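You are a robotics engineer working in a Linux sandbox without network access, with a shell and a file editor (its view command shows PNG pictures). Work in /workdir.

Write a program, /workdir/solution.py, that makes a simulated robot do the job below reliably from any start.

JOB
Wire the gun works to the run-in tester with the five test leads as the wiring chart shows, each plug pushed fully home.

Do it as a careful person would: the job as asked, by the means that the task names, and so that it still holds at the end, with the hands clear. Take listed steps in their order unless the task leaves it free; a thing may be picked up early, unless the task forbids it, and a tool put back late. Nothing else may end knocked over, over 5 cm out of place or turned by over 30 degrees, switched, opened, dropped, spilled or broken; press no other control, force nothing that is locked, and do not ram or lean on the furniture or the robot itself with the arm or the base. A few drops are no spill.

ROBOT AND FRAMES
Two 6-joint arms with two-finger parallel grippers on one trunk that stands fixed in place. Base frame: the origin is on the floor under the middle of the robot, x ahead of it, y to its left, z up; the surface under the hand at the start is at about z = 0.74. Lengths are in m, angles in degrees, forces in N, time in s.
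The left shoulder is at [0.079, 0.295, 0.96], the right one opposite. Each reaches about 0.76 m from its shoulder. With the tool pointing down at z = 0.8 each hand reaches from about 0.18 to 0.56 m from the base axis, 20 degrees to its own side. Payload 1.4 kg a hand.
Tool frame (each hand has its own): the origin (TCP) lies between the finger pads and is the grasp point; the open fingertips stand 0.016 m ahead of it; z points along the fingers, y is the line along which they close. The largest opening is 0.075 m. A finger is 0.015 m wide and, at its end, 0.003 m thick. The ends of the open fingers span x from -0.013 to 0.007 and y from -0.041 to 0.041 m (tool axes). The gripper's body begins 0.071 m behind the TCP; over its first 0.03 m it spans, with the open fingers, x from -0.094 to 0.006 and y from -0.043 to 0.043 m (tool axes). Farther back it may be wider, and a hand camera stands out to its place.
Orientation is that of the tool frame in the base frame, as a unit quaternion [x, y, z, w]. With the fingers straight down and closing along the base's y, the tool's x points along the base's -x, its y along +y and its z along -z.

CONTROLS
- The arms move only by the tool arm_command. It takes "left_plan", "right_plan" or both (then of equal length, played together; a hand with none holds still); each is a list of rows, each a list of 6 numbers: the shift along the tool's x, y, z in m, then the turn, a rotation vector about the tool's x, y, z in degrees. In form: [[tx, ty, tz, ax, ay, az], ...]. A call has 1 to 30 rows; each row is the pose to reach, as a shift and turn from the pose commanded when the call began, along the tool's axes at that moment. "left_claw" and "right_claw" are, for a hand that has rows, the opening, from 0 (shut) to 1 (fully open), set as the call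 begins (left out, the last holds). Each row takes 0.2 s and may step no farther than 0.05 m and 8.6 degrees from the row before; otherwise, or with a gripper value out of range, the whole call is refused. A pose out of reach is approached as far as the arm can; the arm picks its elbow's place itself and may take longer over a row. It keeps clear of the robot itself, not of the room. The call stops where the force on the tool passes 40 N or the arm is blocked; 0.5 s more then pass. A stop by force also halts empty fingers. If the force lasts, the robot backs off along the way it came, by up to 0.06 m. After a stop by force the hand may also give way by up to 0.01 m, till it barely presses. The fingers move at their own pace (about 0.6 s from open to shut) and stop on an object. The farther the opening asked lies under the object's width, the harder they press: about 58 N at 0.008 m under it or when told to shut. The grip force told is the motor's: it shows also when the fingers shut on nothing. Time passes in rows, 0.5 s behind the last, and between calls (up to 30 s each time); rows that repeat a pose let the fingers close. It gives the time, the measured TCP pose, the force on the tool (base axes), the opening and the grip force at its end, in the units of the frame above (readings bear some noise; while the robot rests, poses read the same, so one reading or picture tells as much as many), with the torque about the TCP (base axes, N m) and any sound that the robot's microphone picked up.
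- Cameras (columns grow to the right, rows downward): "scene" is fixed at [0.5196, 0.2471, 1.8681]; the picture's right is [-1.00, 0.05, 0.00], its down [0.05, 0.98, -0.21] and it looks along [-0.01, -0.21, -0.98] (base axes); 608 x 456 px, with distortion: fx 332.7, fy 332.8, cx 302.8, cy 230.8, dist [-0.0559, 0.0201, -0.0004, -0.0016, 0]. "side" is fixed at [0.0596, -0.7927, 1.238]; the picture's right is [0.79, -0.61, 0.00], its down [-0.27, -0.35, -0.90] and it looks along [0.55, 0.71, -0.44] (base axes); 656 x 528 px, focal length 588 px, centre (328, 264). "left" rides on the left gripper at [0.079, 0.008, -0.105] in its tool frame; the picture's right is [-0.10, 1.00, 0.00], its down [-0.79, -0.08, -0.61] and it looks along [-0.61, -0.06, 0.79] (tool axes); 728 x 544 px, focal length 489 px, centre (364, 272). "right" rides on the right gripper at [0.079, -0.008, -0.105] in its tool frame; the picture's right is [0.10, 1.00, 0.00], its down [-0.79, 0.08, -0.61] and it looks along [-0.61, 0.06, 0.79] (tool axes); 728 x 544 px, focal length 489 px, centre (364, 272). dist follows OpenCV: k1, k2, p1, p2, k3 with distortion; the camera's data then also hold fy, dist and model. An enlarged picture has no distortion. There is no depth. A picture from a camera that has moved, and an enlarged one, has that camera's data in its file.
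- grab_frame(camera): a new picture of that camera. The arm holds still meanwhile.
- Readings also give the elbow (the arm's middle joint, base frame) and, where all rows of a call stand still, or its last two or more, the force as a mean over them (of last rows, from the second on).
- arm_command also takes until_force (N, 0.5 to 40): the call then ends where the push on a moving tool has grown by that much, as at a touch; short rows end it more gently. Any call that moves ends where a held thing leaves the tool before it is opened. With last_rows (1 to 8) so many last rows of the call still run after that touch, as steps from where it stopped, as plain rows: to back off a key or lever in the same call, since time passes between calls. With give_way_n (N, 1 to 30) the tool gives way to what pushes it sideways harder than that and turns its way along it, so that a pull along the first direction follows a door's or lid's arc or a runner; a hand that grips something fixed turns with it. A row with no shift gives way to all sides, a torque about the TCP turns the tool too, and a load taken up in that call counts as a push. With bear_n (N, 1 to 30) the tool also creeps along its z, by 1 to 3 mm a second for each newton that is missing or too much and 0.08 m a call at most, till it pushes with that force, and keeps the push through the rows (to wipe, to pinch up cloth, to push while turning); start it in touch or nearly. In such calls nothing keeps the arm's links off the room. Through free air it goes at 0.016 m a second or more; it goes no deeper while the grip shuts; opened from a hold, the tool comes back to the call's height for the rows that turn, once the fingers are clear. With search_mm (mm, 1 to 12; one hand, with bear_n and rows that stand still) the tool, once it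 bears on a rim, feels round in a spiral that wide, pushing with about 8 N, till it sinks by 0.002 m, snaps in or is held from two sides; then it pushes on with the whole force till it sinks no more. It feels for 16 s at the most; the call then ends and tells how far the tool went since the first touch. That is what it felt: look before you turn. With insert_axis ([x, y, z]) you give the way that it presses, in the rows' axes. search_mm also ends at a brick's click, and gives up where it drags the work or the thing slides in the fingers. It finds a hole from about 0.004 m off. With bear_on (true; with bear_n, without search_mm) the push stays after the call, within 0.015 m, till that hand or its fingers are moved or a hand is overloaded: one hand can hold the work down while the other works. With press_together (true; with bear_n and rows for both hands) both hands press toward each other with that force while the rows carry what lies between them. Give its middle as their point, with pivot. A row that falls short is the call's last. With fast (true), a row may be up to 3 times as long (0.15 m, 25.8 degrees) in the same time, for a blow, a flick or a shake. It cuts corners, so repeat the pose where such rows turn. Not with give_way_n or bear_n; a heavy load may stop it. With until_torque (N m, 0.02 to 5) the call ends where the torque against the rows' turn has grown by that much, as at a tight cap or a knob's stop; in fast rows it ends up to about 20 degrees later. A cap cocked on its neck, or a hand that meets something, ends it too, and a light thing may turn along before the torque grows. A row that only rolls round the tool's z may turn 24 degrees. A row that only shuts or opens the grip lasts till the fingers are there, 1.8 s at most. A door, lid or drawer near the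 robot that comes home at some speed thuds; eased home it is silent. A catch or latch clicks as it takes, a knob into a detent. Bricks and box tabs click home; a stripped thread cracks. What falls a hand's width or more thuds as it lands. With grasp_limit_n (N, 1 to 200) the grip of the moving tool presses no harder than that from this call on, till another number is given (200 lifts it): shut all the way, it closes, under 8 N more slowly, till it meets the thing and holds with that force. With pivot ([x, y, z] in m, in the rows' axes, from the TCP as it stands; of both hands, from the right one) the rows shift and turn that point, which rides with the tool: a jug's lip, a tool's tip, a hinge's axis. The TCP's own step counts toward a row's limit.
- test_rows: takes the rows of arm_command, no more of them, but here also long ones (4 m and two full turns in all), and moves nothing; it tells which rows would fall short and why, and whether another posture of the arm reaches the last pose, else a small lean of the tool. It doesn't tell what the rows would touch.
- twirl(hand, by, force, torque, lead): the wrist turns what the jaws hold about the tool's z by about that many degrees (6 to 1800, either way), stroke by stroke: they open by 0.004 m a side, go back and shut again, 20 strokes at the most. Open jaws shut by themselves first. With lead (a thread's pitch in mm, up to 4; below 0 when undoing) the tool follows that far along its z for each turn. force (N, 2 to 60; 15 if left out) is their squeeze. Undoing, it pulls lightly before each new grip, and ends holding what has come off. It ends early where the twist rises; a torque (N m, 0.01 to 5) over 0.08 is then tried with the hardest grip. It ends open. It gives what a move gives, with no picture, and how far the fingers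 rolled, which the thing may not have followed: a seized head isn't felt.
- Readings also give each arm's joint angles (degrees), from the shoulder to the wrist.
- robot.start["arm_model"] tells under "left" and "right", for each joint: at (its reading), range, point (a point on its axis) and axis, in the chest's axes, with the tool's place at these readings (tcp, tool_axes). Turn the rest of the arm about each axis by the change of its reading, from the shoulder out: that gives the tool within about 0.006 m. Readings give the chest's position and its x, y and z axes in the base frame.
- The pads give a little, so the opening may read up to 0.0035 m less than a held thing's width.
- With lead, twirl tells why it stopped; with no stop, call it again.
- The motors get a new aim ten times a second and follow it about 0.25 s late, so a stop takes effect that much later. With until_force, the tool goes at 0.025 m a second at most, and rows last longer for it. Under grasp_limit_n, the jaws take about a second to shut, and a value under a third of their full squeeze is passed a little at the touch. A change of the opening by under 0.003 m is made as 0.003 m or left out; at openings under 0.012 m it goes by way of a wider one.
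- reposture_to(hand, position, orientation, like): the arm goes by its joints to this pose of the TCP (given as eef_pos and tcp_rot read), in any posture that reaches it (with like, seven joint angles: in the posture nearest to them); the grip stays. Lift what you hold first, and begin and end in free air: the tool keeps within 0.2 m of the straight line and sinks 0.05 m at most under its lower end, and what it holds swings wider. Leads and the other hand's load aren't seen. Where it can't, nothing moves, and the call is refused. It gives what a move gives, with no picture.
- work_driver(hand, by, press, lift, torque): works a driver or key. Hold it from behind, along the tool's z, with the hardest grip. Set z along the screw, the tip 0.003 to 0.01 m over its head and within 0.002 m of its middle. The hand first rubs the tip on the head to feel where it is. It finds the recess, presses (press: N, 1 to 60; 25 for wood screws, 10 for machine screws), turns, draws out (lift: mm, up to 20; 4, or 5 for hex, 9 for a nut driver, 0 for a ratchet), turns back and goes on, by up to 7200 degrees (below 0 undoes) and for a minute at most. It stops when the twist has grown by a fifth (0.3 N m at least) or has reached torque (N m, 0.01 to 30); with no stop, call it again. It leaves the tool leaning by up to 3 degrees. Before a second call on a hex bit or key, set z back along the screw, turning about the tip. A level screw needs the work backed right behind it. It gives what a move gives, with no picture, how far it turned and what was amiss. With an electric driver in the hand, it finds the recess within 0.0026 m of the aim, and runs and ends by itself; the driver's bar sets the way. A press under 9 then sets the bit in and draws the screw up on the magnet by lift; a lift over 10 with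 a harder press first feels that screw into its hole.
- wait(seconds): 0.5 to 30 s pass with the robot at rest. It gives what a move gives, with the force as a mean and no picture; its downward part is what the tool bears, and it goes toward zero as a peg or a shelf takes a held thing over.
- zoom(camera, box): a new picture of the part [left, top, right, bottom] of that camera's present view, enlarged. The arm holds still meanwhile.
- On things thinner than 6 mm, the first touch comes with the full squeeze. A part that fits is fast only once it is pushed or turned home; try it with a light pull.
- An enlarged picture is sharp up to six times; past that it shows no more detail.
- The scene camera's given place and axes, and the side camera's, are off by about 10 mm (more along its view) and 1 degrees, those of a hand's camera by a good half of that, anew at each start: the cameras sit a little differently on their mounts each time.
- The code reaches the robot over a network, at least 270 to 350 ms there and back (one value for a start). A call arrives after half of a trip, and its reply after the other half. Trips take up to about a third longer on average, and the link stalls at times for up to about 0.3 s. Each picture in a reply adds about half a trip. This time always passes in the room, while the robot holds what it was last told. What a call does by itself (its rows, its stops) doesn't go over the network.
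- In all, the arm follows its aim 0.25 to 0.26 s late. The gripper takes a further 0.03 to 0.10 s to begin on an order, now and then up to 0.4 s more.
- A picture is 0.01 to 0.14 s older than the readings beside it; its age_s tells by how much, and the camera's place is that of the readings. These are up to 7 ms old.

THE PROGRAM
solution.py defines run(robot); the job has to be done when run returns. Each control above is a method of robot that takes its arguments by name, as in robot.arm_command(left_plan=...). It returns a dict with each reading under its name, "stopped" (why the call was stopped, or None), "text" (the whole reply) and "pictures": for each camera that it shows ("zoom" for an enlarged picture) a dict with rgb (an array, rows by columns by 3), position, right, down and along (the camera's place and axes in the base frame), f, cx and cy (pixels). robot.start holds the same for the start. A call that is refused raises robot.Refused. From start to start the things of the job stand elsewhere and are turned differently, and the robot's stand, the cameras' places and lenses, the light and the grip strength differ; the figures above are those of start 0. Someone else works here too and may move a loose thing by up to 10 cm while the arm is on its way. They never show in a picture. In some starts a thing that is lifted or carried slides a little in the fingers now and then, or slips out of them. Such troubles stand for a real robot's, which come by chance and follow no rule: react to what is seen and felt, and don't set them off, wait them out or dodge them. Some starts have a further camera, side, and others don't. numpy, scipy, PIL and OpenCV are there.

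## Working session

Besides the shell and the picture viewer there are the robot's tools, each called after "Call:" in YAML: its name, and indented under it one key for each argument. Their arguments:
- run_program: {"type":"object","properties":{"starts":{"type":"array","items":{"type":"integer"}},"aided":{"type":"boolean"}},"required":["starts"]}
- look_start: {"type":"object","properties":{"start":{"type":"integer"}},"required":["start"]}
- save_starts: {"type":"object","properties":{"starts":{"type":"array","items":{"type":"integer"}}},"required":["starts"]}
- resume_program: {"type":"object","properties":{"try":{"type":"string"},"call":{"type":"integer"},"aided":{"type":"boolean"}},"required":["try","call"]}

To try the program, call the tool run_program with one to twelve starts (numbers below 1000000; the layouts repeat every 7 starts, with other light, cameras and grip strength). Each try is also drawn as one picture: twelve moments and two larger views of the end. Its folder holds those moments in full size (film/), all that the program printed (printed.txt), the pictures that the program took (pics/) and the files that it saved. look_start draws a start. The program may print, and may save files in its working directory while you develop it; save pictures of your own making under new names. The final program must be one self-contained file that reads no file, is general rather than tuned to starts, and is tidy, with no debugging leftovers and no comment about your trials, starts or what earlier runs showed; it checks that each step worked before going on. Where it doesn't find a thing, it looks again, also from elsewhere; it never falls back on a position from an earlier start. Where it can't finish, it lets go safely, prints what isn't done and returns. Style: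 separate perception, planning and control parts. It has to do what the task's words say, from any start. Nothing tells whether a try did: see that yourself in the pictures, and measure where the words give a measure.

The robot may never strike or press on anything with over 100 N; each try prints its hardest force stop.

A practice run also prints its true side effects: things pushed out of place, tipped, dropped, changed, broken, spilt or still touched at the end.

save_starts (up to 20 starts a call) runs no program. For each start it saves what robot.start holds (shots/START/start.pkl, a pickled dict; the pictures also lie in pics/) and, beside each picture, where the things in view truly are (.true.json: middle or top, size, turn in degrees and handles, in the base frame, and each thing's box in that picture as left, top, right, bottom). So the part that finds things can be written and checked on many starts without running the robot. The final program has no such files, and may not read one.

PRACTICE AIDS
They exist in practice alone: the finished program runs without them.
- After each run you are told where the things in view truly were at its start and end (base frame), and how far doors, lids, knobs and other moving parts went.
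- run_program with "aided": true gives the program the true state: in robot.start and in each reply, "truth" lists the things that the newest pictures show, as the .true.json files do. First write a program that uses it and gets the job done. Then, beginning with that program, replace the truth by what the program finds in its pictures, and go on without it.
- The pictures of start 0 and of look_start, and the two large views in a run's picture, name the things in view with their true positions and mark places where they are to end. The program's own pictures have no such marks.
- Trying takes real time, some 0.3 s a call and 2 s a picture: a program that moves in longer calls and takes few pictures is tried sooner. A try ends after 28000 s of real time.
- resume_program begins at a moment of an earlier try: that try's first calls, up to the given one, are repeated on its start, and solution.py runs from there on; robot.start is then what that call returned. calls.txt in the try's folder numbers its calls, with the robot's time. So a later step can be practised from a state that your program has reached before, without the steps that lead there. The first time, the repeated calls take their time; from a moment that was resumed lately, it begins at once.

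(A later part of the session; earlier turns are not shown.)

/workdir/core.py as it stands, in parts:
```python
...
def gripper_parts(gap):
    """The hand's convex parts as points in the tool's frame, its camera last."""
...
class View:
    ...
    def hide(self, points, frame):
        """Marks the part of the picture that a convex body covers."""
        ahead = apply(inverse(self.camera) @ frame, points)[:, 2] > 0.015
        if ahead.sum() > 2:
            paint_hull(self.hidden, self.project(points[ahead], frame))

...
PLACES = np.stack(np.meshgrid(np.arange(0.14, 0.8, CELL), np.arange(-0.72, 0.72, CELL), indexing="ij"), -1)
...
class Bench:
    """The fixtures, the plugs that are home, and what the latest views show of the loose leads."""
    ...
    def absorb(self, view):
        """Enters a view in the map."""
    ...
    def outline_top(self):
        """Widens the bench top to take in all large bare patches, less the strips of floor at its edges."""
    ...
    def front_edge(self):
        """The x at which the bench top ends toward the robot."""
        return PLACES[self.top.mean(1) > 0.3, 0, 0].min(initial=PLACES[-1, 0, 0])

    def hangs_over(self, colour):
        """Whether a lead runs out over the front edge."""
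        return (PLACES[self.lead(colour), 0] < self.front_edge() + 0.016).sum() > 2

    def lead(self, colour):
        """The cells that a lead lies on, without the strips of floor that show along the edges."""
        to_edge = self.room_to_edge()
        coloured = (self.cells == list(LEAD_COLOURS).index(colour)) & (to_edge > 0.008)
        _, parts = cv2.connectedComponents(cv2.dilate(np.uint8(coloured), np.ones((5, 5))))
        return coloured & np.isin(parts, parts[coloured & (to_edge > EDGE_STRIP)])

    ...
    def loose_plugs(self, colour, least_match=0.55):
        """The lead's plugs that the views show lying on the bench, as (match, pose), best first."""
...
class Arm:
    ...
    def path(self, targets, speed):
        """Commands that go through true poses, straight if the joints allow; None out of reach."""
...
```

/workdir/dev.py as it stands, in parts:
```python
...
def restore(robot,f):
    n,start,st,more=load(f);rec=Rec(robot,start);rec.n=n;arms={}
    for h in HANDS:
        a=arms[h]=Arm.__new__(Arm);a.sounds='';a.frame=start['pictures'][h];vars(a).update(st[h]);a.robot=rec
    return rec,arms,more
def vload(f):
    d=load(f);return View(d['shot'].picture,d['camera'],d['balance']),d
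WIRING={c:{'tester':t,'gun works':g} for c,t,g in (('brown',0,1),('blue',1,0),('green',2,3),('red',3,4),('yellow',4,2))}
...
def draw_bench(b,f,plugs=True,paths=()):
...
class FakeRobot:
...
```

```bash
cd /workdir; cat src/j_skills.py; cat src/h_arm.py
```

```text
# =============================================================================
# Control: handling a plug
# =============================================================================

FLAT_GAPS = (0.0105, 0.0145)        # the fingers' opening on a plug's sides
EDGE_GAPS = (0.0105, 0.0190)        # and on one that lies rolled onto an edge
FIRST_PUSH = 8.0
PUSHES = (15.0, 18.0, 21.0, HARDEST_PUSH)
SNAG_FORCES = (14.0, 22.0)          # the second is for postures where friction alone passes the first
MOST_TUGS = 5
MOST_TIP = 18.0
PIN_TIP = pose(PIN_LENGTH * X)
AIM_OFFSETS = ((0, 0), (0, 0), (0, 0.0015), (0.0015, 0), (-0.0015, 0), (0, -0.0015))


def note(*words):
    pass


def sight_plug(arm, bench, colour, plug):
    """The lying plug's pose from a new look, which shows whether it is still there."""
    middle = apply(plug, PLUG_MIDDLE)
    places = bench.places(PLUG_RADIUS)
    row, column = np.rint((middle[:2] - PLACES[0, 0]) / CELL).astype(int)
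    nearby = places[max(row - 35, 0):row + 36, max(column - 35, 0):column + 36]
    fits = [(match + 0.04 * (seen[:3, 0] @ plug[:3, 0] - 1), seen)
            for match, seen in find_plugs(bench.screen(arm.look()), colour, nearby, (0, 11, 22))]
    for _, seen in distinct_plugs(fits, 0.5):
        if np.linalg.norm(apply(seen, PLUG_MIDDLE) - middle) < 0.025:
            return seen
    raise Setback(f"the {colour} plug is no longer where it was")


def zoom_on_plug(arm, colour, guesses, doubt, least_agreeing=0.22):
    """A plug's pose, close to one of the guesses, from an enlarged picture."""
    camera = View(arm.frame, arm.pose @ arm.model.mount, 1.0)
    extent = np.ptp(camera.project(PLUG_BODY, guesses[0]), axis=0).max()
    view = arm.look(apply(guesses[0], PLUG_MIDDLE), max(1.35 * extent + 70, 170))
    evidence = plug_evidence(view, colour)
    seen, agreeing = max((fit_plug([view], colour, guess, doubt) for guess in guesses),
                         key=lambda fit: fit[1] + plug_match(view, evidence, fit[0]))
    note("zoom", round(agreeing, 2), pose_error(inverse(guesses[0]) @ seen, np.eye(4)))
    if agreeing < least_agreeing:
        raise Setback(f"the {colour} plug cannot be made out")
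    return seen


def locate_socket(arm, bench, colour, kind):
    """A socket's pose as the hand's camera sees it now; None where its panel cannot be made out."""
    known, view, fits = bench.panels[kind], arm.look(), []
    for y, z in product((0.0, -0.004, 0.004), repeat=2):
        fits.append(fit_panel(view, kind, known @ pose([0, y, z]), 0.004, 0.02))
        if fits[-1][1] > 110:
            break
    panel, agreeing = max(fits, key=lambda fit: fit[1])
    note("panel", agreeing, pose_error(panel, known))
    return panel @ inverse(known) @ bench.socket(colour, kind) if agreeing > 45 else None


def measure_gap(arm, bench, colour, kind):
    """How far a plug stands out from its socket; None where the camera sees no plug there."""
    socket = locate_socket(arm, bench, colour, kind)
    if socket is None:
        socket = bench.socket(colour, kind)
    return plug_gap(arm.look(apply(socket, PLUG_MIDDLE), 200), colour, socket)


class Handling:
    """One hand's work on one plug.

    While the plug is held, `hold` is its pose in the tool's frame, leaving out its `roll` about the pin.
    """

    def __init__(self, arm, bench, colour):
        self.arm, self.bench, self.colour = arm, bench, colour
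        self.hold = self.origin = None
        self.roll, self.carried = 0.0, False

    @property
    def plug(self):
        return self.arm.pose @ self.hold

    def tool(self, plug):
        """The tool's pose that has the held plug at this pose."""
        return plug @ inverse(self.hold)

    def holds_plug(self):
        least, most = EDGE_GAPS if abs(self.roll) > 15 else FLAT_GAPS
        return least < self.arm.gap < most

    def check_hold(self):
        if not self.holds_plug():
            raise Setback(f"the {self.colour} plug is not properly between the fingers")

    def take(self, plug, grip):
        """Comes down on a lying plug, looking again on the way, and shuts the fingers on it."""
        arm = self.arm
        arm.travel(shifted(grip.on(plug), HOVER * Z), opening=0.05)
        plug = sight_plug(arm, self.bench, self.colour, plug)
        if not can_take(self.bench, arm, plug, grip, 0.002):
            raise Setback(f"the {self.colour} plug has moved out of reach")
        arm.move(shifted(grip.on(plug), 0.025 * Z), opening=GRASP_OPENING)
        guesses = [rolled(pitched(level(plug), pitch), roll)
                   for pitch in {0, round(pitch_of(plug[:, 0]))} for roll in (0, 22, -22, 45)]
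        plug = zoom_on_plug(arm, self.colour, guesses, (0.004, 0.004, 0.002, 0.15, 0.03, 0.05))
        arm.steer(shifted(grip.on(plug), 0.007 * Z))
        arm.settle(grip.on(plug), 0.0022)
        if grip is PLUGGING_GRIP:
            plug = zoom_on_plug(arm, self.colour, [plug], (0.002, 0.002, 0.001, 0.1, 0.02, 0.03))
            arm.settle(grip.on(plug), 0.0028)
        self.origin = level(plug)
        self.grasp(plug, grip)

    def pinch(self, stretch, grip):
        """Comes down on a stretch of the lead and shuts the fingers on it, their tips on the bench."""
        arm = self.arm
        arm.travel(shifted(stretch @ grip.tool, HOVER * Z), opening=0.05)
        self.bench.forget()
        self.bench.absorb(arm.look())
        points = PLACES[self.bench.lead(self.colour)]
        seen = lead_stretch(points, apply(stretch, PLUG_MIDDLE)[:2], self.bench.height) if len(points) else None
        if seen is None:
            raise Setback(f"the {self.colour} lead is no longer where it was")
        stretch = shifted(stretch, apply(seen, PLUG_MIDDLE) - apply(stretch, PLUG_MIDDLE))
        arm.move(shifted(stretch @ grip.tool, 0.02 * Z), opening=0.022)
        arm.steer(shifted(stretch @ grip.tool, 0.007 * Z))
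        arm.settle(shifted(stretch @ grip.tool, -0.002 * Z), 0.003, 2)
        arm.set_fingers(0.0)
        self.hold, self.origin = inverse(grip.tool), stretch

    def grasp(self, plug, grip):
        """Shuts the fingers, which centre the plug and, unless they meet its edges, square it."""
        self.arm.set_fingers(0.0)
        off = pose_error(inverse(self.arm.pose @ inverse(grip.tool)) @ plug, np.eye(4))
        note("grasp", off)
        self.hold = inverse(grip.tool) @ small_pose(off * [1, 0, 1, 0, grip is PLUGGING_GRIP, 0])
        self.roll = np.degrees(off[3])
        self.check_hold()

    def drag(self, poses):
        """Lifts the plug a little and draws it through these poses, unless its lead gets caught.

        The joints' friction also stops the hand at times, but then it gets on at the next go.
        """
        arm = self.arm
        arm.move(shifted(arm.pose, DRAG_RISE * Z))
        tools, stalls = [self.tool(held) for held in poses], 0
        for _ in range(MOST_TUGS):
            start = arm.pose
            with suppress(Setback):
                return arm.move(*tools, speed=0.2, until_force=SNAG_FORCES[stalls])
            stalls = stalls + 1 if np.linalg.norm(pose_error(arm.pose, start)[:3]) < 0.025 else 0
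            if stalls == len(SNAG_FORCES):
                break
            tools = tools[leg_of([start, *tools], arm.pose):]
        raise Setback(f"the {self.colour} lead would not follow")

    def put_down(self):
        """Lays the plug on the bench below and leaves it there."""
        lying = level(self.plug)
        lying[2, 3] = self.origin[2, 3] + 0.001
        self.arm.move(self.tool(shifted(lying, 0.015 * Z)))
        self.arm.steer(self.tool(lying))
        self.arm.settle(self.tool(lying), 0.003, 1)
        self.let_go(HOVER * Z)
        return lying

    def let_go(self, way):
        self.hold = None
        self.arm.set_fingers(GRASP_OPENING)
        self.arm.move(shifted(self.arm.pose, way))

    def plug_in(self, kind):
        """Carries the plug round to its socket, guides the pin in and pushes it home."""
        arm = self.arm
        self.measure_hold()
        home, _ = plugging_pose(arm, self.bench.socket(self.colour, kind), inverse(self.hold))
        self.carried = True
        arm.travel(self.tool(shifted(home @ pose(-0.06 * X), 0.012 * Z)))
        self.check_hold()
        arm.move(self.tool(shifted(home @ pose(-0.036 * X), 0.006 * Z)))
        home = self.measure_home(kind, home)
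        for offset in AIM_OFFSETS:
            self.approach(home, 0.015)
            self.check_hold()
            home = self.measure_home(kind, home)
            self.measure_hold((0, -24, 24, -38, 38))
            if self.enter(kind, shifted(home, [0, *offset])):
                self.bench.seated.add((self.colour, kind))
                return self.press_home(home)
        raise Setback(f"the {self.colour} plug would not go into the {kind}")

    def measure_hold(self, tips=(0,), least_agreeing=0.2):
        """Looks how the plug sits in the fingers, where it may have tipped by these angles."""
        rolls, roll_doubt = ((0.0,), 0.01) if self.arm.gap < FLAT_GAPS[1] else ((self.roll, 25, 45, -25), 0.1)
        guesses = [rolled(pitched(self.plug, tip, PLUGGING_GRIP.tool[:3, 3]), roll) for tip in tips for roll in rolls]
        doubt = (0.001, 0.0005, 0.001, roll_doubt, 0.02, 0.01)
        seen = zoom_on_plug(self.arm, self.colour, guesses, doubt, least_agreeing)
        if seen[:3, 0] @ self.plug[:3, 0] < np.cos(np.radians(MOST_TIP)):
            raise Setback(f"the {self.colour} plug has tipped in the fingers")
        self.roll = np.degrees(pose_error(inverse(self.plug) @ seen, np.eye(4))[3])
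        self.hold = inverse(self.arm.pose) @ rolled(seen, -self.roll)

    def measure_home(self, kind, home):
        """The plug's place in its socket, corrected by what the hand's camera sees now."""
        socket = locate_socket(self.arm, self.bench, self.colour, kind)
        return home if socket is None else pose(socket[:3, 3], home[:3, :3])

    def tip_error(self, home):
        """Where the pin's tip is from the socket's mouth, and how it is turned."""
        return pose_error(self.plug @ PIN_TIP, home)

    def approach(self, home, distance):
        """Steps to this distance from the socket; gives how far aside the tip then is.

        The tip keeps to the camera's line of sight, along which a wrong distance does no harm.
        """
        axis, sight = home[:3, 0], home[:3, 3] - (self.arm.pose @ self.arm.model.mount)[:3, 3]
        sight /= sight @ axis
        self.arm.steer(self.tool(shifted(home, -distance * (sight if distance > 0 else axis)) @ inverse(PIN_TIP)))
        error = self.tip_error(home)[:3]
        note("tip", self.tip_error(home))
        return np.linalg.norm(error - (error @ axis) * sight)

    def enter(self, kind, home):
        """Puts the pin into its socket and tries it with a light push; True where it went in.

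        The joints stick in very short steps, so a poor approach is begun again, not corrected.
        """
        arm, axis = self.arm, home[:3, 0]
        for runs_left in (3, 2, 1, 0):
            self.approach(home, 0.009)
            if self.approach(home, 0.003) < 0.0013 or not runs_left:
                break
            self.approach(home, 0.022)
            self.approach(home, 0.015)
        self.approach(home, -0.003)
        arm.sounds = ""
        self.press(home, FIRST_PUSH, 0.008)
        if "snap" in arm.sounds:
            return True
        self.check_hold()
        self.measure_hold(least_agreeing=0.0)       # so close up, the panel tints the plug's edges
        error = self.tip_error(self.measure_home(kind, home))
        note("entered", error)
        if error[:3] @ axis > 0.003:
            return True
        arm.move(shifted(arm.pose, -0.022 * axis))
        return False

    def press(self, home, force, advance=0.0):
        self.arm.press(apply(self.hold, PIN_LENGTH / 2 * X), home[:3, 0], force, advance)
        note("pressed", force, self.arm.sounds, self.tip_error(home))

    def press_home(self, home):
        """Pushes firmly, then harder until the plug has snapped in, and lets go; tells whether it has."""
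        self.origin = None
        self.press(home, PUSHES[0], 0.003)
        for force in PUSHES[1:]:
            if "snap" not in self.arm.sounds:
                self.press(home, force)
        self.let_go(0.05 * Z - 0.025 * home[:3, 0])
        return "snap" in self.arm.sounds

    def take_in_socket(self, kind, gap):
        """Takes hold of a plug that sits in its socket with this gap; gives its pose when home."""
        arm = self.arm
        home, _ = plugging_pose(arm, self.bench.socket(self.colour, kind))
        arm.travel(shifted(home @ pose(-(gap + 0.02) * X) @ PLUGGING_GRIP.tool, 0.035 * Z), opening=GRASP_OPENING)
        home = self.measure_home(kind, home)
        plug = home @ pose(-gap * X)
        arm.steer(shifted(plug @ PLUGGING_GRIP.tool, 0.012 * Z - 0.008 * X))
        arm.settle(plug @ PLUGGING_GRIP.tool, 0.002)
        self.grasp(rolled(plug, 45), PLUGGING_GRIP)
        arm.sounds = ""
        return home

    def unplug(self, kind, poses):
        """Pulls a plug straight out of its socket, draws it off through two poses and lowers it through the rest."""
        home = self.take_in_socket(kind, 0.0)
        for _ in range(6):
            self.press(home, 0.0, -0.012)
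            if self.tip_error(home)[:3] @ home[:3, 0] < 0.0:
                break
        else:
            raise Setback(f"the {self.colour} plug would not come out of the {kind}")
        self.bench.seated.discard((self.colour, kind))
        self.origin, self.carried = level(home @ pose(-0.12 * X)), True
        self.origin[2, 3] = self.bench.height + PLUG_RADIUS + 0.002
        self.arm.steer(self.tool(self.plug @ pose(-0.02 * X)))
        self.drag(poses[:2])
        self.arm.move(*map(self.tool, poses[2:]), speed=0.06)
        self.put_down()

    def give_up(self):
        """Lays down what is still held: where it was taken from, if it has been lifted to the fixtures."""
        arm = self.arm
        lost = self.hold is None or self.origin is None or self.carried and arm.gap < FLAT_GAPS[0]
        rise = 0.0 if lost else self.plug[2, 3] - self.origin[2, 3]
        with suppress(Setback):
            if rise > 0.008:
                if self.carried:
                    arm.steer(self.tool(self.plug @ pose(-0.03 * X)))       # held back if the pin has caught
                if self.carried or rise > 2 * DRAG_RISE:
                    arm.travel(self.tool(shifted(self.origin, DRAG_RISE * Z)))
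                return self.put_down()
        self.let_go(0.04 * Z - (0.02 * X if self.carried or self.origin is None else 0.0))

# =============================================================================
# Control: one arm
# =============================================================================

TRAVEL_HEIGHT = 0.86
HELD_BACK = 0.018           # a hand this far from its command has met something
FREE_LAG = 0.007            # what friction and sag leave between them in free air
NEAR_ENOUGH = 0.009
TWIST = 8.0


class Setback(Exception):
    """A step that went wrong; a new look and a new plan may mend it."""


class Arm:
    """One arm: its readings, corrected by its model, and straight moves to true poses."""

    def __init__(self, robot, hand):
        start = robot.start
        chest = pose(start["chest position"],
                     Rotation.from_matrix(np.array(start["chest axes"]).T).as_matrix())
        self.robot, self.hand = robot, hand
        self.side = 1 if hand == "left" else -1
        self.kinematics = Kinematics(start["arm_model"][hand], chest)
        self.joints, self.swing = self.kinematics.home, 0.0
        self.note(start)
        self.commanded = self.read
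        camera = reported_camera(start["pictures"][hand])
        self.model = HandModel(self.kinematics, inverse(self.read) @ camera)
        self.frame = start["pictures"][hand]
        self.balance = np.ones(3)
        self.sounds = ""

    def note(self, reply):
        def reading(name):
            return np.array(reply[f"{self.hand}_{name}"], float)

        joints = reading("joint angles")[self.kinematics.used]
        self.swing = float(np.clip(self.swing + (joints[0] - self.joints[0]) / 0.25, -1, 1))
        self.joints = joints
        self.read = pose(reading("eef_pos"), Rotation.from_quat(reading("tcp_rot")).as_matrix())
        self.gap = float(reading("finger_gap"))
        self.force = reading("wrist_force")

    @property
    def pose(self):
        """Where the tool truly is."""
        return self.model.correction(self.joints, self.swing) @ self.read

    @property
    def parked(self):
        """The pose in which the arm is out of the other one's way."""
        return pose([0.27, self.side * 0.46, 0.95], tool_rotation(0))

    @property
    def lag(self):
        return np.linalg.norm(self.commanded[:3, 3] - self.read[:3, 3])

    def play(self, commands, opening=None, **options):
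        """Commands these poses one after another; False where the robot stopped on the way."""
        if opening is not None:
            options[f"{self.hand}_claw"] = float(np.clip(opening / FULL_OPENING, 0, 1))
        while commands:
            steps = [inverse(self.commanded) @ command for command in commands[:30]]
            rows = [[*step[:3, 3], *np.degrees(turn_vector(step[:3, :3]))] for step in steps]
            rows = np.array(list(takewhile(lambda row: np.linalg.norm(row[3:]) < 160, rows))).tolist()
            reply = self.robot.arm_command(**{f"{self.hand}_plan": rows}, **options)
            self.note(reply)
            self.sounds += "".join(line for line in reply["text"].splitlines() if line.startswith("heard"))
            self.commanded, commands = commands[len(rows) - 1], commands[len(rows):]
            fell_short = "out of reach" in reply["text"] and self.lag > FREE_LAG
            failed = reply["stopped"] or fell_short and (commands or self.lag > HELD_BACK)
            if failed or fell_short:
                self.commanded = self.read
            if failed:
                return False
        return True

    def path(self, targets, speed):
        """Commands that go through true poses, straight if the joints allow; None out of reach."""
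        kinematics, commands = self.kinematics, [self.commanded]
        joints = kinematics.solve(self.commanded, self.joints)
        joints = self.joints if joints is None else joints
        least_room = min(0.0, kinematics.room(joints) - 3.0)
        for target in targets:
            end = kinematics.solve(target)
            if end is not None:
                target = inverse(self.model.correction(end)) @ target
                end = kinematics.solve(target, end)
            if kinematics.room(end) < least_room:
                return None
            leg = line(commands[-1], target, speed)
            if not kinematics.follows(leg, joints, least_room):
                leg = kinematics.sweep(joints, end)
                if min(frame[2, 3] for frame in leg) < min(commands[-1][2, 3], target[2, 3]) - 0.012:
                    return None
            commands, joints = commands + leg, end
        return commands[1:] + commands[-1:]

    def move(self, *targets, speed=0.22, opening=None, **options):
        commands = self.path(targets, speed)
        if commands is None:
            raise Setback(f"the {self.hand} hand cannot reach its goal")
        if not self.play(commands, opening, **options):
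            raise Setback(f"the {self.hand} hand was stopped on its way")
        self.give_way()
        if self.lag > FREE_LAG:         # a stop leaves the robot's own command a little off this one
            self.commanded = self.read

    def give_way(self):
        """Takes the strain off a hand that is held back; tells whether it was."""
        if self.lag < HELD_BACK:
            return False
        self.play(line(self.commanded, self.read, 0.15) + [self.read])
        if self.lag > FREE_LAG:
            self.commanded = self.read
        return True

    def raised(self, frame):
        """The pose over a frame at the travel height, tilted if that is what it takes to get there."""
        over = shifted(frame, max(TRAVEL_HEIGHT - frame[2, 3], 0.0) * Z)
        options = [pose(over[:3, 3], tool_rotation(*(tool_angles(over[:3, :3]) + tilt * Y)))
                   for tilt in (0, -10, 10, -20, 20)]
        return next((option for option in options if self.kinematics.reaches(option, 2.0)),
                    self.kinematics.swung_up(frame, TRAVEL_HEIGHT))

    def travel(self, target, opening=None):
        """Goes up, over and down to a pose, by way of an easy posture if need be."""
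        start = [self.raised(self.pose)] if self.pose[2, 3] < TRAVEL_HEIGHT - 0.005 else []
        end = [self.raised(target), target] if target[2, 3] < TRAVEL_HEIGHT - 0.005 else [target]
        middle = ((start or [self.pose])[0][:3, 3] + end[0][:3, 3]) / 2
        easy = pose(middle, tool_rotation(self.kinematics.bearing(middle)))
        routes = [start + detour + end for detour in ([], [easy], [self.parked])]
        self.move(*next((route for route in routes if self.path(route, 0.22)), routes[0]), opening=opening)

    def steer(self, target, share=1.0):
        """Turns the joints by just what lies between the tool and a true pose nearby."""
        tool = self.kinematics.chain(self.joints)[0]
        joints = self.kinematics.solve(tool @ inverse(self.pose) @ target, self.joints)
        if joints is None or not self.shift_aim([share * (joints - self.joints)], 3.0) or self.give_way():
            raise Setback(f"the {self.hand} hand is held back")

    def press(self, point, axis, force, advance=0.0):
        """Pushes a point of the tool along an axis, twisting to and fro against binding, and eases off.

        The joints are springs, so each is aimed ahead by just what the force will bend it.
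        """
        jacobian = self.kinematics.jacobian(self.joints, point)
        bend = np.degrees(jacobian[:3].T @ axis * force / JOINT_STIFFNESS)
        twist = np.linalg.solve(jacobian, np.r_[0, 0, 0, TWIST * axis])
        ahead = np.degrees(np.linalg.solve(jacobian, np.r_[advance * axis, 0, 0, 0]))
        self.shift_aim([ahead + bend + way * twist for way in (1, -1, 1, -1)] + [ahead], 6.0)

    def shift_aim(self, steps, pace):
        """Aims the joints at each of these steps from their present aim, at a pace in degrees a row."""
        def tool(joints):
            return self.kinematics.chain(joints)[0]

        aim = self.kinematics.solve(tool(self.joints) @ inverse(self.read) @ self.commanded, self.joints)
        if aim is None:
            raise Setback(f"the {self.hand} arm is at the end of its reach")
        base, commands = self.commanded @ inverse(tool(aim)), []
        lowest, highest = (self.kinematics.limits + [2.0, -2.0]).T
        aims = [aim] + [np.clip(aim + step, np.minimum(lowest, aim), np.maximum(highest, aim)) for step in steps]
        for start, end in zip(aims, aims[1:]):
            change = pose_error(tool(end), tool(start))
            rows = max(int(max(np.degrees(np.linalg.norm(change[3:])), 200 * np.linalg.norm(change[:3])) / pace) + 1, 2)
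            commands += [base @ tool(joints) for joints in np.linspace(start, end, rows + 1)[1:]]
        return self.play(commands + commands[-1:])

    def settle(self, target, tolerance=0.001, rounds=3):
        """Works off what friction and sag leave between the tool and a target, or touches down close to it."""
        def miss():
            return np.linalg.norm(target[:3, 3] - self.pose[:3, 3])

        try:
            for number in range(rounds):
                if miss() > tolerance:
                    self.steer(target, 0.8 if number else 1.0)
        except Setback:
            if miss() > NEAR_ENOUGH:
                raise

    def set_fingers(self, opening):
        return self.play([self.commanded] * 2, opening)

    def withdraw(self):
        """Lets go of whatever is held and rises clear of the bench."""
        self.set_fingers(max(self.gap, GRASP_OPENING))
        self.move(self.raised(self.pose))

    def shoot(self, point=None, width=180):
        """A picture, or an enlarged one of so many pixels round a point."""
        if point is None:
            return Shot(self, self.robot.grab_frame(camera=self.hand)["pictures"][self.hand])
        whole = np.array(self.frame["rgb"].shape[1::-1])
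        size = whole * width / whole[0]
        middle = View(self.frame, self.pose @ self.model.mount, 1.0).project(point)
        corner = np.clip(middle - size / 2, 0, whole - size)
        reply = self.robot.zoom(camera=self.hand, box=[int(edge) for edge in (*corner, *(corner + size))])
        return Shot(self, reply["pictures"]["zoom"])

    def view(self, shot):
        return View(shot.picture, self.model.camera(shot), self.balance)

    def look(self, point=None, width=180):
        """A view in which the hand itself is hidden."""
        view = self.view(self.shoot(point, width))
        for part in gripper_parts(self.gap)[:-1]:
            view.hide(part, self.pose)
        view.hidden = cv2.dilate(view.hidden, np.ones((3, 3)), iterations=round(view.focal / 400))
        return view

    def viewpoint(self, point, rotation, distance, row=140.0):
        """The tool pose that has a point at this distance and row, midway across the picture."""
        sight = self.model.mount[:3, :3] @ unit(np.array([0.0, row - self.frame["cy"], self.frame["f"]]))
        return pose(point - rotation @ (self.model.mount[:3, 3] + distance * sight), rotation)
```

```bash
cd /workdir; cat tmp/pl2.py; cat maps.py; cat st.sh cl.sh; ./st.sh 039_start133 | cut -c1-200; ./st.sh 039_start132 | cut -c1-200
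```

```text
import sys;sys.path.insert(0,'/workdir')
from dev import *
def state_bench(run,call,n=10):
    L=open(f'runs/{run}/log.txt').read().split('\n');i=[k for k,l in enumerate(L) if f'STATE s{call} ' in l][0]
    pics=[int(l.split()[-1]) for l in L[:i] if 'picture' in l][-n:]
    rec,arms,m=restore(FakeRobot(),f'runs/{run}/s{call}.state');b=Bench(m['panels'],WIRING);b.seated=m['seated']
    for k in pics:
        v,d=vload(f'runs/{run}/p{k:03d}.pkl')
        for part in gripper_parts(d['shot'].gap)[:-1]: v.hide(part,d['tool'])
        v.hidden=cv2.dilate(v.hidden,np.ones((3,3)));b.absorb(v)
    b.outline_top();return list(arms.values()),b
if __name__=='__main__':
    arms,b=state_bench('019_start0',940);c='green'
    plugs=[p for _,p in b.loose_plugs(c)];t=time.time()
    st=b.free_stretches(c,plugs[0]);print([(apply(s,PLUG_MIDDLE)[:2].round(2),round(l,2)) for s,l in st])
    plan=plan_pull(b,c,plugs[0],st,arms);print(time.time()-t,plan[0].hand,plan[2].tilt,plan[2].reverse)
    draw_bench(b,'tmp/a.png',True,[[plan[1][:3,3]]+[P[:3,3] for P in plan[3]]])
import sys,glob,cv2,numpy as np
# maps.py run cols calls...   (crop of the work area)
run=sys.argv[1];cols=int(sys.argv[2]);ims=[]
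for c in sys.argv[3:]:
    r,c=(c.split(':') if ':' in c else (run,c))
    f=glob.glob(f'/workdir/runs/{r}/map{int(c):04d}*.png')[0];im=cv2.imread(f)[40:,30:-30];im=cv2.resize(im,None,fx=.55,fy=.55,interpolation=cv2.INTER_AREA)
    cv2.putText(im,f.split('/')[-1][3:-4],(200,14),0,.5,(0,255,255),1);ims.append(im)
while len(ims)%cols:ims.append(ims[0]*0)
cv2.imwrite('/workdir/tmp/a.png',np.vstack([np.hstack(ims[i:i+cols]) for i in range(0,len(ims),cols)]))
#!/bin/bash
# steps only
for r in "$@"; do echo "== $r"; awk '/^STATE/{c=$5} /^STEP/{sub(/STEP/,c);gsub(/ +/," ");gsub(/\[ /,"[");gsub(/ \]/,"]");sub(/ \[[-0-9, ]*\] t/," t");sub(/ t [0-9.]*$/,"");printf "\n%s",$0} /> entered/{n++;printf " e%s",($3=="["?$4:$3)} /> pressed/{printf " P%d%s",$3,($4=="heard:"?"!":"")} /> gap/{printf " g%s%s",($6=="["?$7:$6),($4<=0.3?"?":"")} /^PRINT/{sub(/PRINT (Trying again, as the)?/,"");printf " <%s>",$0} /^[a-zA-Z.]*(Error|Setback|Unfinished|Refused|Interrupt)/{printf "\n%s",$0} /^END/{printf "\n%s",$0}' runs/$r/log.txt | sed -E 's/ e\[/ e/g;s/ g\[/ g/g;s/(0\.[0-9]{2})[0-9]+/\1/g;s/plug_in/IN/;s/ left/ L/g;s/ right/ R/g;s/True /r/;s/False /f/;s/gun works/gun/g;s/hand was stopped on its way/stopped/g;s/is no longer where it was/gone/g;s/cannot be made out/unseen/g;s/Left for later, as/LATER/g;s/0\.([0-9]{2})/.\1/g'; echo; done
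#!/bin/bash
# cl.sh run from to : log lines by call number
awk -v a=$2 -v b=$3 '{if(match($1,/^c[0-9]+$/))c=substr($1,2)+0} c>=a&&c<=b' runs/$1/log.txt | grep -v ' picture ' | sed -E 's/ +/ /g;s/\[ /[/g;s/ \]/]/g;s/ g=[0-9.]+//;s/ t=[0-9.]+//;s/\(right hand\)|\(left hand\)//;s/; the commanded pose is now the measured one//;s/0\.([0-9]{3})[0-9]/.\1/g;s/(left|right) hand out of reach, approached as far as the arm can/REACH/' | cut -c1-${W:-200}
== 039_start133

82 drag blue L [.36 .27] -166 r3 -> [.39 .06]
98 IN blue L [.39 .07] -96 tester P8 e11.9 P15! g1.2
134 drag blue L [.29 .32] -159 r3 -> [.39 0.1]
149 IN blue L [.39 .09] -96 gun P8! P15! g1.
199 drag brown R [.36 -.29] 180 r12 -> [.37 -.08]
214 IN brown R [.37 -.09] 102 gun P8 e14.7 P15! g1.1
250 drag brown R [.33 -.34] 156 r3 -> [.35 -.08]
265 IN brown R [.35 -.08] 102 tester P8 e11.6 P15! g0.4
312 drag green L [.44 .32] -178 r3 -> [.35 .06]
337 drag green L [.35 .05] -102 f3 -> [.41 0.]
352 IN green L [.40 -.00] -52 tester P8 e10.8 P15! g1.3 <LATER the green lead hangs over the bench's edge.> P0 P0 P0!
444 drag red R [.37 -.38] 174 r3 -> [.39 -.16]
469 drag red R [.37 -.16] 123 f3 -> [.27 -.06]
484 IN red R [.27 -.06] 102 gun P8! P15! g0.8
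526 IN red R [.32 -.50] -131 tester P8 e12.4 P15! g0.6
582 drag yellow L [.45 .41] -176 r3 -> [.33 .06]
598 IN yellow L [.33 .05] -110 tester P8 e10.7 P15! g1.3
639 IN yellow L [.45 .49] 72 gun P8 e10.7 P15! g1.4 g0.1 g0.1 g0.3 g0.1 g-0.8 g-0.3 g0.2 g0.1
720 pull green L [.48 .32] 59 f3 -> [.28 .56] <LATER no plug of the green lead can be taken.> g0.1 g0.1 g0.3 g0.2 g-0.8 g-0.2 g0.1 g0.1 <LATER no plug of the green lead can be taken.> g0.1 g0.1 g0.3 g
END [('green', 'gun'), ('green', 'tester')] <Not done: the green lead is not plugged fully home in the gun.> <Not done: the green lead is not plugged fully home in the tester.>
== 039_start132

80 drag blue L [.39 .17] 180 r22 -> [.39 -.04]
106 drag blue L [.27 .11] 172 r3 -> [.33 -.06]
121 IN blue L [.33 -.05] -122 tester P8 e10.7 P15! g0.9
157 drag blue L [.40 -.04] -106 f12 -> [.35 -.12]
180 drag blue L [.34 -.11] -122 r3 -> [.29 -0.1]
195 IN blue L [.29 -.10] -133 gun P8 e12.4 P15! g0.5
242 drag red R [.35 -.34] -173 r3 -> [.27 -.54]
278 drag red R [.34 -.25] 147 r3 -> [.33 -.12]
294 IN red R [.33 -.12] 100 gun P8! P15! g0.9
328 drag red R [.28 -.51] -149 r3 -> [.37 -.14]
343 IN red R [.36 -.14] 99 tester P8 e11. P15! g0.4
390 pull brown R [.54 -.31] 124 r3 -> [0.5 -0.5]
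429 pull brown R [.40 -.29] 128 r3 -> [0.4 -.44]
463 drag brown R [.31 -.46] -159 r3 -> [.35 -.14]
479 IN brown R [.35 -.14] 100 gun P8 e11.4 P15! g0.7
515 IN brown R [.36 -.42] -77 tester P8 e12.1 P15! g0.7
562 drag green L [.39 .36] -148 r3 -> [.33 .16]
578 IN green L [.33 .15] -97 tester P8 e11.2 P15! g1.5 <LATER the green lead hangs over the bench's edge.> P0 P0 P0 P0 P0 P0!
669 drag yellow L [.38 .48] -170 r3 -> [.31 .14]
686 IN yellow L [.31 .13] -101 tester P8 e10.6 P15! g1.3
722 IN yellow L [.26 .51] 98 gun P8 e10.3 P15! g1.1 g0. g0.2 g0.2 g-0.1 g-0.7 g-0. g0.2 g-0.6
795 pull green L [.32 .14] 55 r3 -> [.32 .24]
830 drag green L [.27 .18] -124 r3 -> [.33 0.1]
848 IN green L [.32 .09] -103 tester P8 e10.6 P15! g1.3
888 IN green L [.50 .44] 54 gun P8 e10. P15! g0.8 g-0. g0.2 g0.2 g-0.4 g-0.2 g-0.7 g-0.1 g0.2 g0.2 g0.1
END []
```

```bash
cd /workdir; for r in 039_start133 039_start132; do grep -n -E "picture|PRINT|STATE" runs/$r/log.txt | awk -F: '{print $2 $3}' | awk '/STATE s(352|578) /{f=1} f{printf "%s | ", $0} /PRINT Left/{if(f){exit}}'; echo; done
```

```text
STATE s352 at call 352 |   c354 picture 133 |   c356 picture 134 |   c359 picture 135 |   c361 picture 136 |   c364 picture 137 |   c366 picture 138 |   c367 picture 139 |   c372 picture 140 |   c373 picture 141 |   c377 picture 142 |   c378 picture 143 |   c380 picture 144 |   c382 picture 145 |   c384 picture 146 |   c386 picture 147 |   c388 picture 148 |   c391 picture 149 |   c393 picture 150 |   c395 picture 151 |   c397 picture 152 |   c399 picture 153 | PRINT Left for later, as the green lead hangs over the bench's edge. | 
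STATE s578 at call 578 |   c580 picture 214 |   c582 picture 215 |   c585 picture 216 |   c587 picture 217 |   c590 picture 218 |   c592 picture 219 |   c593 picture 220 |   c598 picture 221 |   c599 picture 222 |   c603 picture 223 |   c604 picture 224 |   c606 picture 225 |   c608 picture 226 |   c610 picture 227 |   c612 picture 228 |   c614 picture 229 |   c617 picture 230 |   c619 picture 231 |   c621 picture 232 |   c623 picture 233 |   c625 picture 234 | PRINT Left for later, as the green lead hangs over the bench's edge. | 
```

```bash
cd /workdir; cat > tmp/t11.py <<'EOF'
import sys;sys.path.insert(0,'/workdir')
from dev import *
def bench_from(run,call,pics,seated=()):
    rec,arms,m=restore(FakeRobot(),f'runs/{run}/s{call}.state');b=Bench(m['panels'],WIRING);b.seated=set(m['seated'])|set(seated);b.top=m['top'];b.floor=m['floor']
    for k in pics:
        v,d=vload(f'runs/{run}/p{k:03d}.pkl')
        for part in gripper_parts(d['shot'].gap)[:-1]: v.hide(part,d['tool'])
        v.hidden=cv2.dilate(v.hidden,np.ones((3,3)));b.absorb(v)
    b.outline_top();return list(arms.values()),b
if __name__=='__main__':
  ims=[]
  for run,call,pics in (('039_start133',352,range(144,154)),('039_start132',578,range(225,235))):
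    arms,b=bench_from(run,call,pics,[('green','tester')])
    L=PLACES[b.lead('green')];fe=b.front_edge()
    print(run,fe,b.hangs_over('green'),L[L[:,0]<fe+.016].round(3).tolist()[:20],b.loose_plugs('green'))
    draw_bench(b,'tmp/a.png');ims.append(cv2.imread('tmp/a.png'))
  cv2.imwrite('tmp/a.png',np.vstack(ims))
EOF
export OMP_NUM_THREADS=1; python tmp/t11.py
```

```text
039_start133 0.20800000000000007 True [[0.216, 0.16], [0.216, 0.162], [0.216, 0.164], [0.216, 0.216], [0.216, 0.218], [0.216, 0.22], [0.218, 0.158], [0.218, 0.16], [0.218, 0.162], [0.218, 0.216], [0.218, 0.218], [0.218, 0.22], [0.22, 0.158], [0.22, 0.16], [0.22, 0.218], [0.22, 0.22], [0.222, 0.156], [0.222, 0.158], [0.222, 0.16], [0.222, 0.218]] []
039_start132 0.20600000000000007 True [[0.22, 0.212], [0.22, 0.214], [0.22, 0.216]] []
```

View /workdir/tmp/a.png

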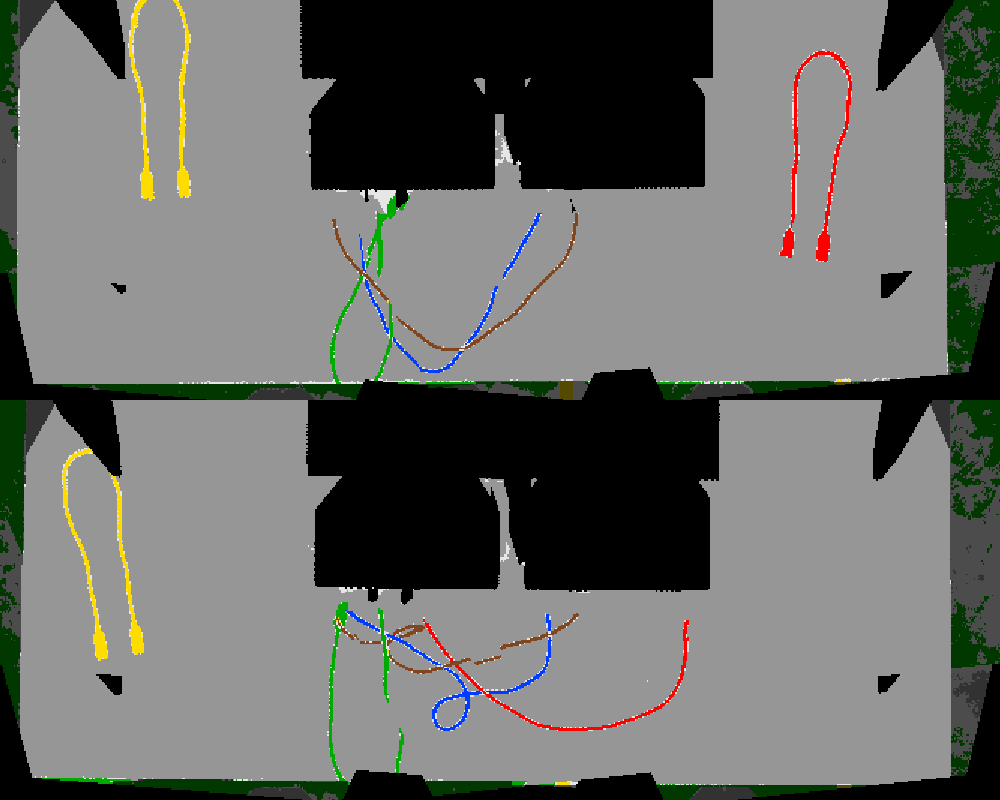

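```bash
cd /workdir; python maps.py 039_start133 3 312 337 352 444 582 720 039_start132:562 039_start132:578 039_start132:669 039_start132:795 039_start132:830 039_start132:848; W=170 ./cl.sh 039_start133 720 735; W=170 ./cl.sh 039_start133 400 425 | cut -c1-150
```

```text
STATE s720 at call 720
STEP pull green left [.487 .322] 59 False 3 -> [0.28 0.56] [85, 103, 114, 121, 100] t 1352.1
 c721 r n=11 [.266 -.457 .948] [-0.2 0. 0.1] e=[-3.7 1.8 -1.7 0.1 -0.1 -0.4] F=[-1.2 1.3 -0.5] gap=.075 
 c722 l n=13 [.480 .308 .808] [58.9 2.6 -0.3] e=[1.5 -0.3 0.4 -0.5 -0.1 -0.2] F=[-1.3 0.1 1.3] gap=0.05 
 c724 l n=3 [.479 0.309 .772] [58.8 2.6 -0.] e=[1.3 -1.1 -0.3 -0.4 0.1 -0.3] F=[0.2 -0.2 1.1] gap=.021 
 c725 l n=3 [.478 .310 .759] [58.9 3.1 -0.1] e=[1. 0.1 -0.1 -0.3 0. -0.4] F=[-0.2 0.9 1.1] gap=.021 
 c726 l n=3 [.478 .308 .752] [58.9 3.1 -0.1] e=[0.6 -0.5 1.6 -0.3 -0.1 -0.5] F=[-0.6 1.2 3.1] gap=.022 
 c727 l n=2 [.476 .308 .752] [59.1 2.7 0.6] e=[-1.1 0.1 1.5 -0.3 0.7 -0.2] F=[1.5 0.5 1.9] gap=.001 
 c728 l n=3 [.474 .308 .769] [59.1 2.4 1.] e=[-2.4 -0.6 -8.1 -0.1 0.5 -0.1] F=[-1.5 -0.2 -1.2] gap=.001 
 c729 l n=20 [.284 .543 .781] [100.1 3.2 -0.1] e=[1.7 -0. 3.9 0.2 -0.1 0.1] F=[-0.5 -1.1 0.] gap=.001 {'until_force': 14.0}
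 c730 l n=3 [0.286 .544 .773] [100. 3.2 -0.1] e=[1.7 0.8 5. 0.2 -0.1 -0.1] F=[-0.8 -0.3 -0.1] gap=.001 
 c731 l n=3 [.286 .544 .755] [100. 3.4 -0.3] e=[3.4 1.9 6.5 0.6 -0.3 -0.2] F=[-1.3 -0.3 2.3] gap=.001 
 c732 l n=3 [.286 .545 .755] [100. 3.2 -0.1] e=[4.8 3.8 8.2 0.8 -0.4 -0.2] F=[0.2 0.5 3.5] gap=.001 
 c733 l n=2 [.289 0.547 .755] [100.3 3.2 -0.7] e=[8. 5.4 8.5 0.9 -1. 0.1] F=[-0.3 0.2 2.7] gap=.027 
 c734 l n=4 [.291 .547 0.81] [100.4 2.9 -0.4] e=[2.5 0.4 -0.4 -0.3 0.2 0.] F=[1. 1.4 -1.2] gap=.027 
 c735 l n=20 [0.264 .422 .941] [0.6 -9.6 -0.4] e=[4.6 2.2 1.5 -0.4 -0.5 0.4] F=[2.4 1.8 1.3] gap=.075 || heard: thud, thud
 c400 r n=11 [.268 -0.458 .950] [-0. -0.3 -0.3] e=[-1.2 1.5 0.8 -0.3 0.3 -0.2] F=[-1.2 1.3 -1.2] gap=.075 
 c401 l n=13 [.423 .129 .822] [0.3 33. -0.2] e=[0.3 0.8 3.8 -0.3 -0. -0.] F=[-0.4 0.1 0.8] gap=.028 
 > panel 255 [-0.1 -0.4 -0. 0.1 0. -0.]
 c403 l n=3 [.432 .126 .794] [-0. 32.8 0.3] e=[-2.4 0.7 2.2 0.1 0.2 -0.2] F=[-2. 0.4 -0.1] gap=.028 
 c404 l n=3 [0.443 .126 .783] [0.5 33. 0.1] e=[-2.1 0.6 1.7 0.2 0.2 0.3] F=[-1.1 0.8 -0.5] gap=.028 
 c405 l n=2 [.443 .127 .784] [0.7 33.2 0.3] e=[-1.8 1.3 2.3 0.4 -0. 0.4] F=[-0.9 0.4 1.2] gap=.012 
 > grasp [-0.3 0.3 -0.3 44.7 0. -0.5]
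 c406 l n=14 [.441 .125 .783] [0.9 34.8 -1.2] e=[8.5 -0.7 1.7 -1.1 -1.6 0.6] F=[2.5 1.6 0.5] gap=.012 
 > pressed 0.0 [12.8 -1.6 0.3 -1.2 -1.8 0.7]
 c407 l n=14 [.440 .126 .783] [1.4 36.5 -1.8] e=[18.8 -1.4 1.8 -1.7 -3.3 1.1] F=[9.8 0.3 -3.8] gap=.012 
 > pressed 0.0 [12. -0.8 1.4 -1.7 -3.5 1.3]
 c408 l n=14 [.410 .128 .784] [0.7 33.6 -0.6] e=[0.6 -0.2 2.3 -0.6 -0.2 0.3] F=[-1.1 1.2 0.4] gap=.012 || heard: pop
 > pressed 0.0 heard: pop [-18.4 0.8 0.5 -0.5 -0.6 0.5]
 c409 l n=3 [.389 .129 .779] [0.5 32.9 0.3] e=[-0.9 0.9 -2.2 0.2 0.5 0.] F=[1.6 -0.6 -0.2] gap=.012 
 c410 l n=3 [.388 .130 .801] [0.5 32.6 0.3] e=[-0.9 1.3 -3.5 0. 0.4 -0.] F=[-0.2 0.2 -1.4] gap=.012 
 c411 l n=21 [.594 .441 1.2212] [17.5 79. -0.] e=[-19.9 -39. -61.4 -2.9 8.6 -2.5] F=[7.7 3. 5.7] gap=.012 {'until_force': 14.0} || stopped in row 19 :
 c412 l n=4 [.599 .446 1.2134] [17.4 76.8 -0.1] e=[-15.2 -34. -69.3 -3.7 10.6 -2.6] F=[0.1 0. 0.2] gap=.012 {'until_force': 14.0} || stopped in row 2 
 c413 l n=4 [.619 .456 1.201] [15.8 72.8 -1.4] e=[5.3 -23.4 -81.6 -5.8 14.1 -4.5] F=[0.7 -0.9 0.3] gap=.012 {'until_force': 22.0} || stopped in row 4 
 c414 l n=5 [0.617 .460 1.2013] [16.8 73. -1.] e=[2.9 -19.3 -81.3 -5.6 14. -3.4] F=[0.9 0.3 0.9] gap=.012 {'until_force': 14.0} || stopped in row 2 : 
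 c415 l n=5 [.623 .465 1.2161] [17.3 76.4 -0.9] e=[8.6 -14.3 -66.2 -4.4 10.7 -2.8] F=[-3.7 -4.3 -7.2] gap=.012 {'until_force': 22.0}
 c416 l n=5 [.621 .463 1.2104] [17. 74.9 -1.1] e=[-1.7 -3.2 -5.8 -0.7 1.5 -0.4] F=[0.2 -0.8 -0.7] gap=.012 
 c418 l n=44 [.489 .519 .791] [100.1 33.3 -2.1] e=[15.1 6. 11.3 0.6 -2.1 0.2] F=[0.6 -0.3 -0.2] gap=.012 
 c419 l n=3 [0.503 .524 .799] [100.4 33.7 -4.1] e=[13.3 5.7 8.5 0.7 -1.9 0.4] F=[-1.9 -0.3 -0.4] gap=.012 
 c420 l n=3 [.503 .524 0.774] [100.4 32.9 -0.3] e=[0.1 -0.5 0.5 -0.1 -0.3 -0.1] F=[-2.2 0.4 0.] gap=.012 
 c421 l n=3 [.502 .524 .758] [100.5 32.8 0.7] e=[-1.5 -1.8 0.3 -0.4 0.4 -0.1] F=[-2.4 0.2 0.6] gap=.012 
 c422 l n=2 [.503 .524 .758] [100.6 32.9 0.4] e=[-0.7 -1.3 0.7 -0.2 0.1 0.] F=[-3.2 0.1 0.3] gap=.028 
 c423 l n=4 [.503 .523 0.807] [100.7 32.9 0.9] e=[-0.1 -0.4 -7. -0.1 0.5 0.1] F=[-0.4 -0.3 0.2] gap=.028 
 c424 l n=23 [0.261 .420 .942] [0.2 -9.6 -0.2] e=[1.2 0.4 2.6 -0.3 -0.4 0.3] F=[1.7 1.4 1.] gap=.074 
```

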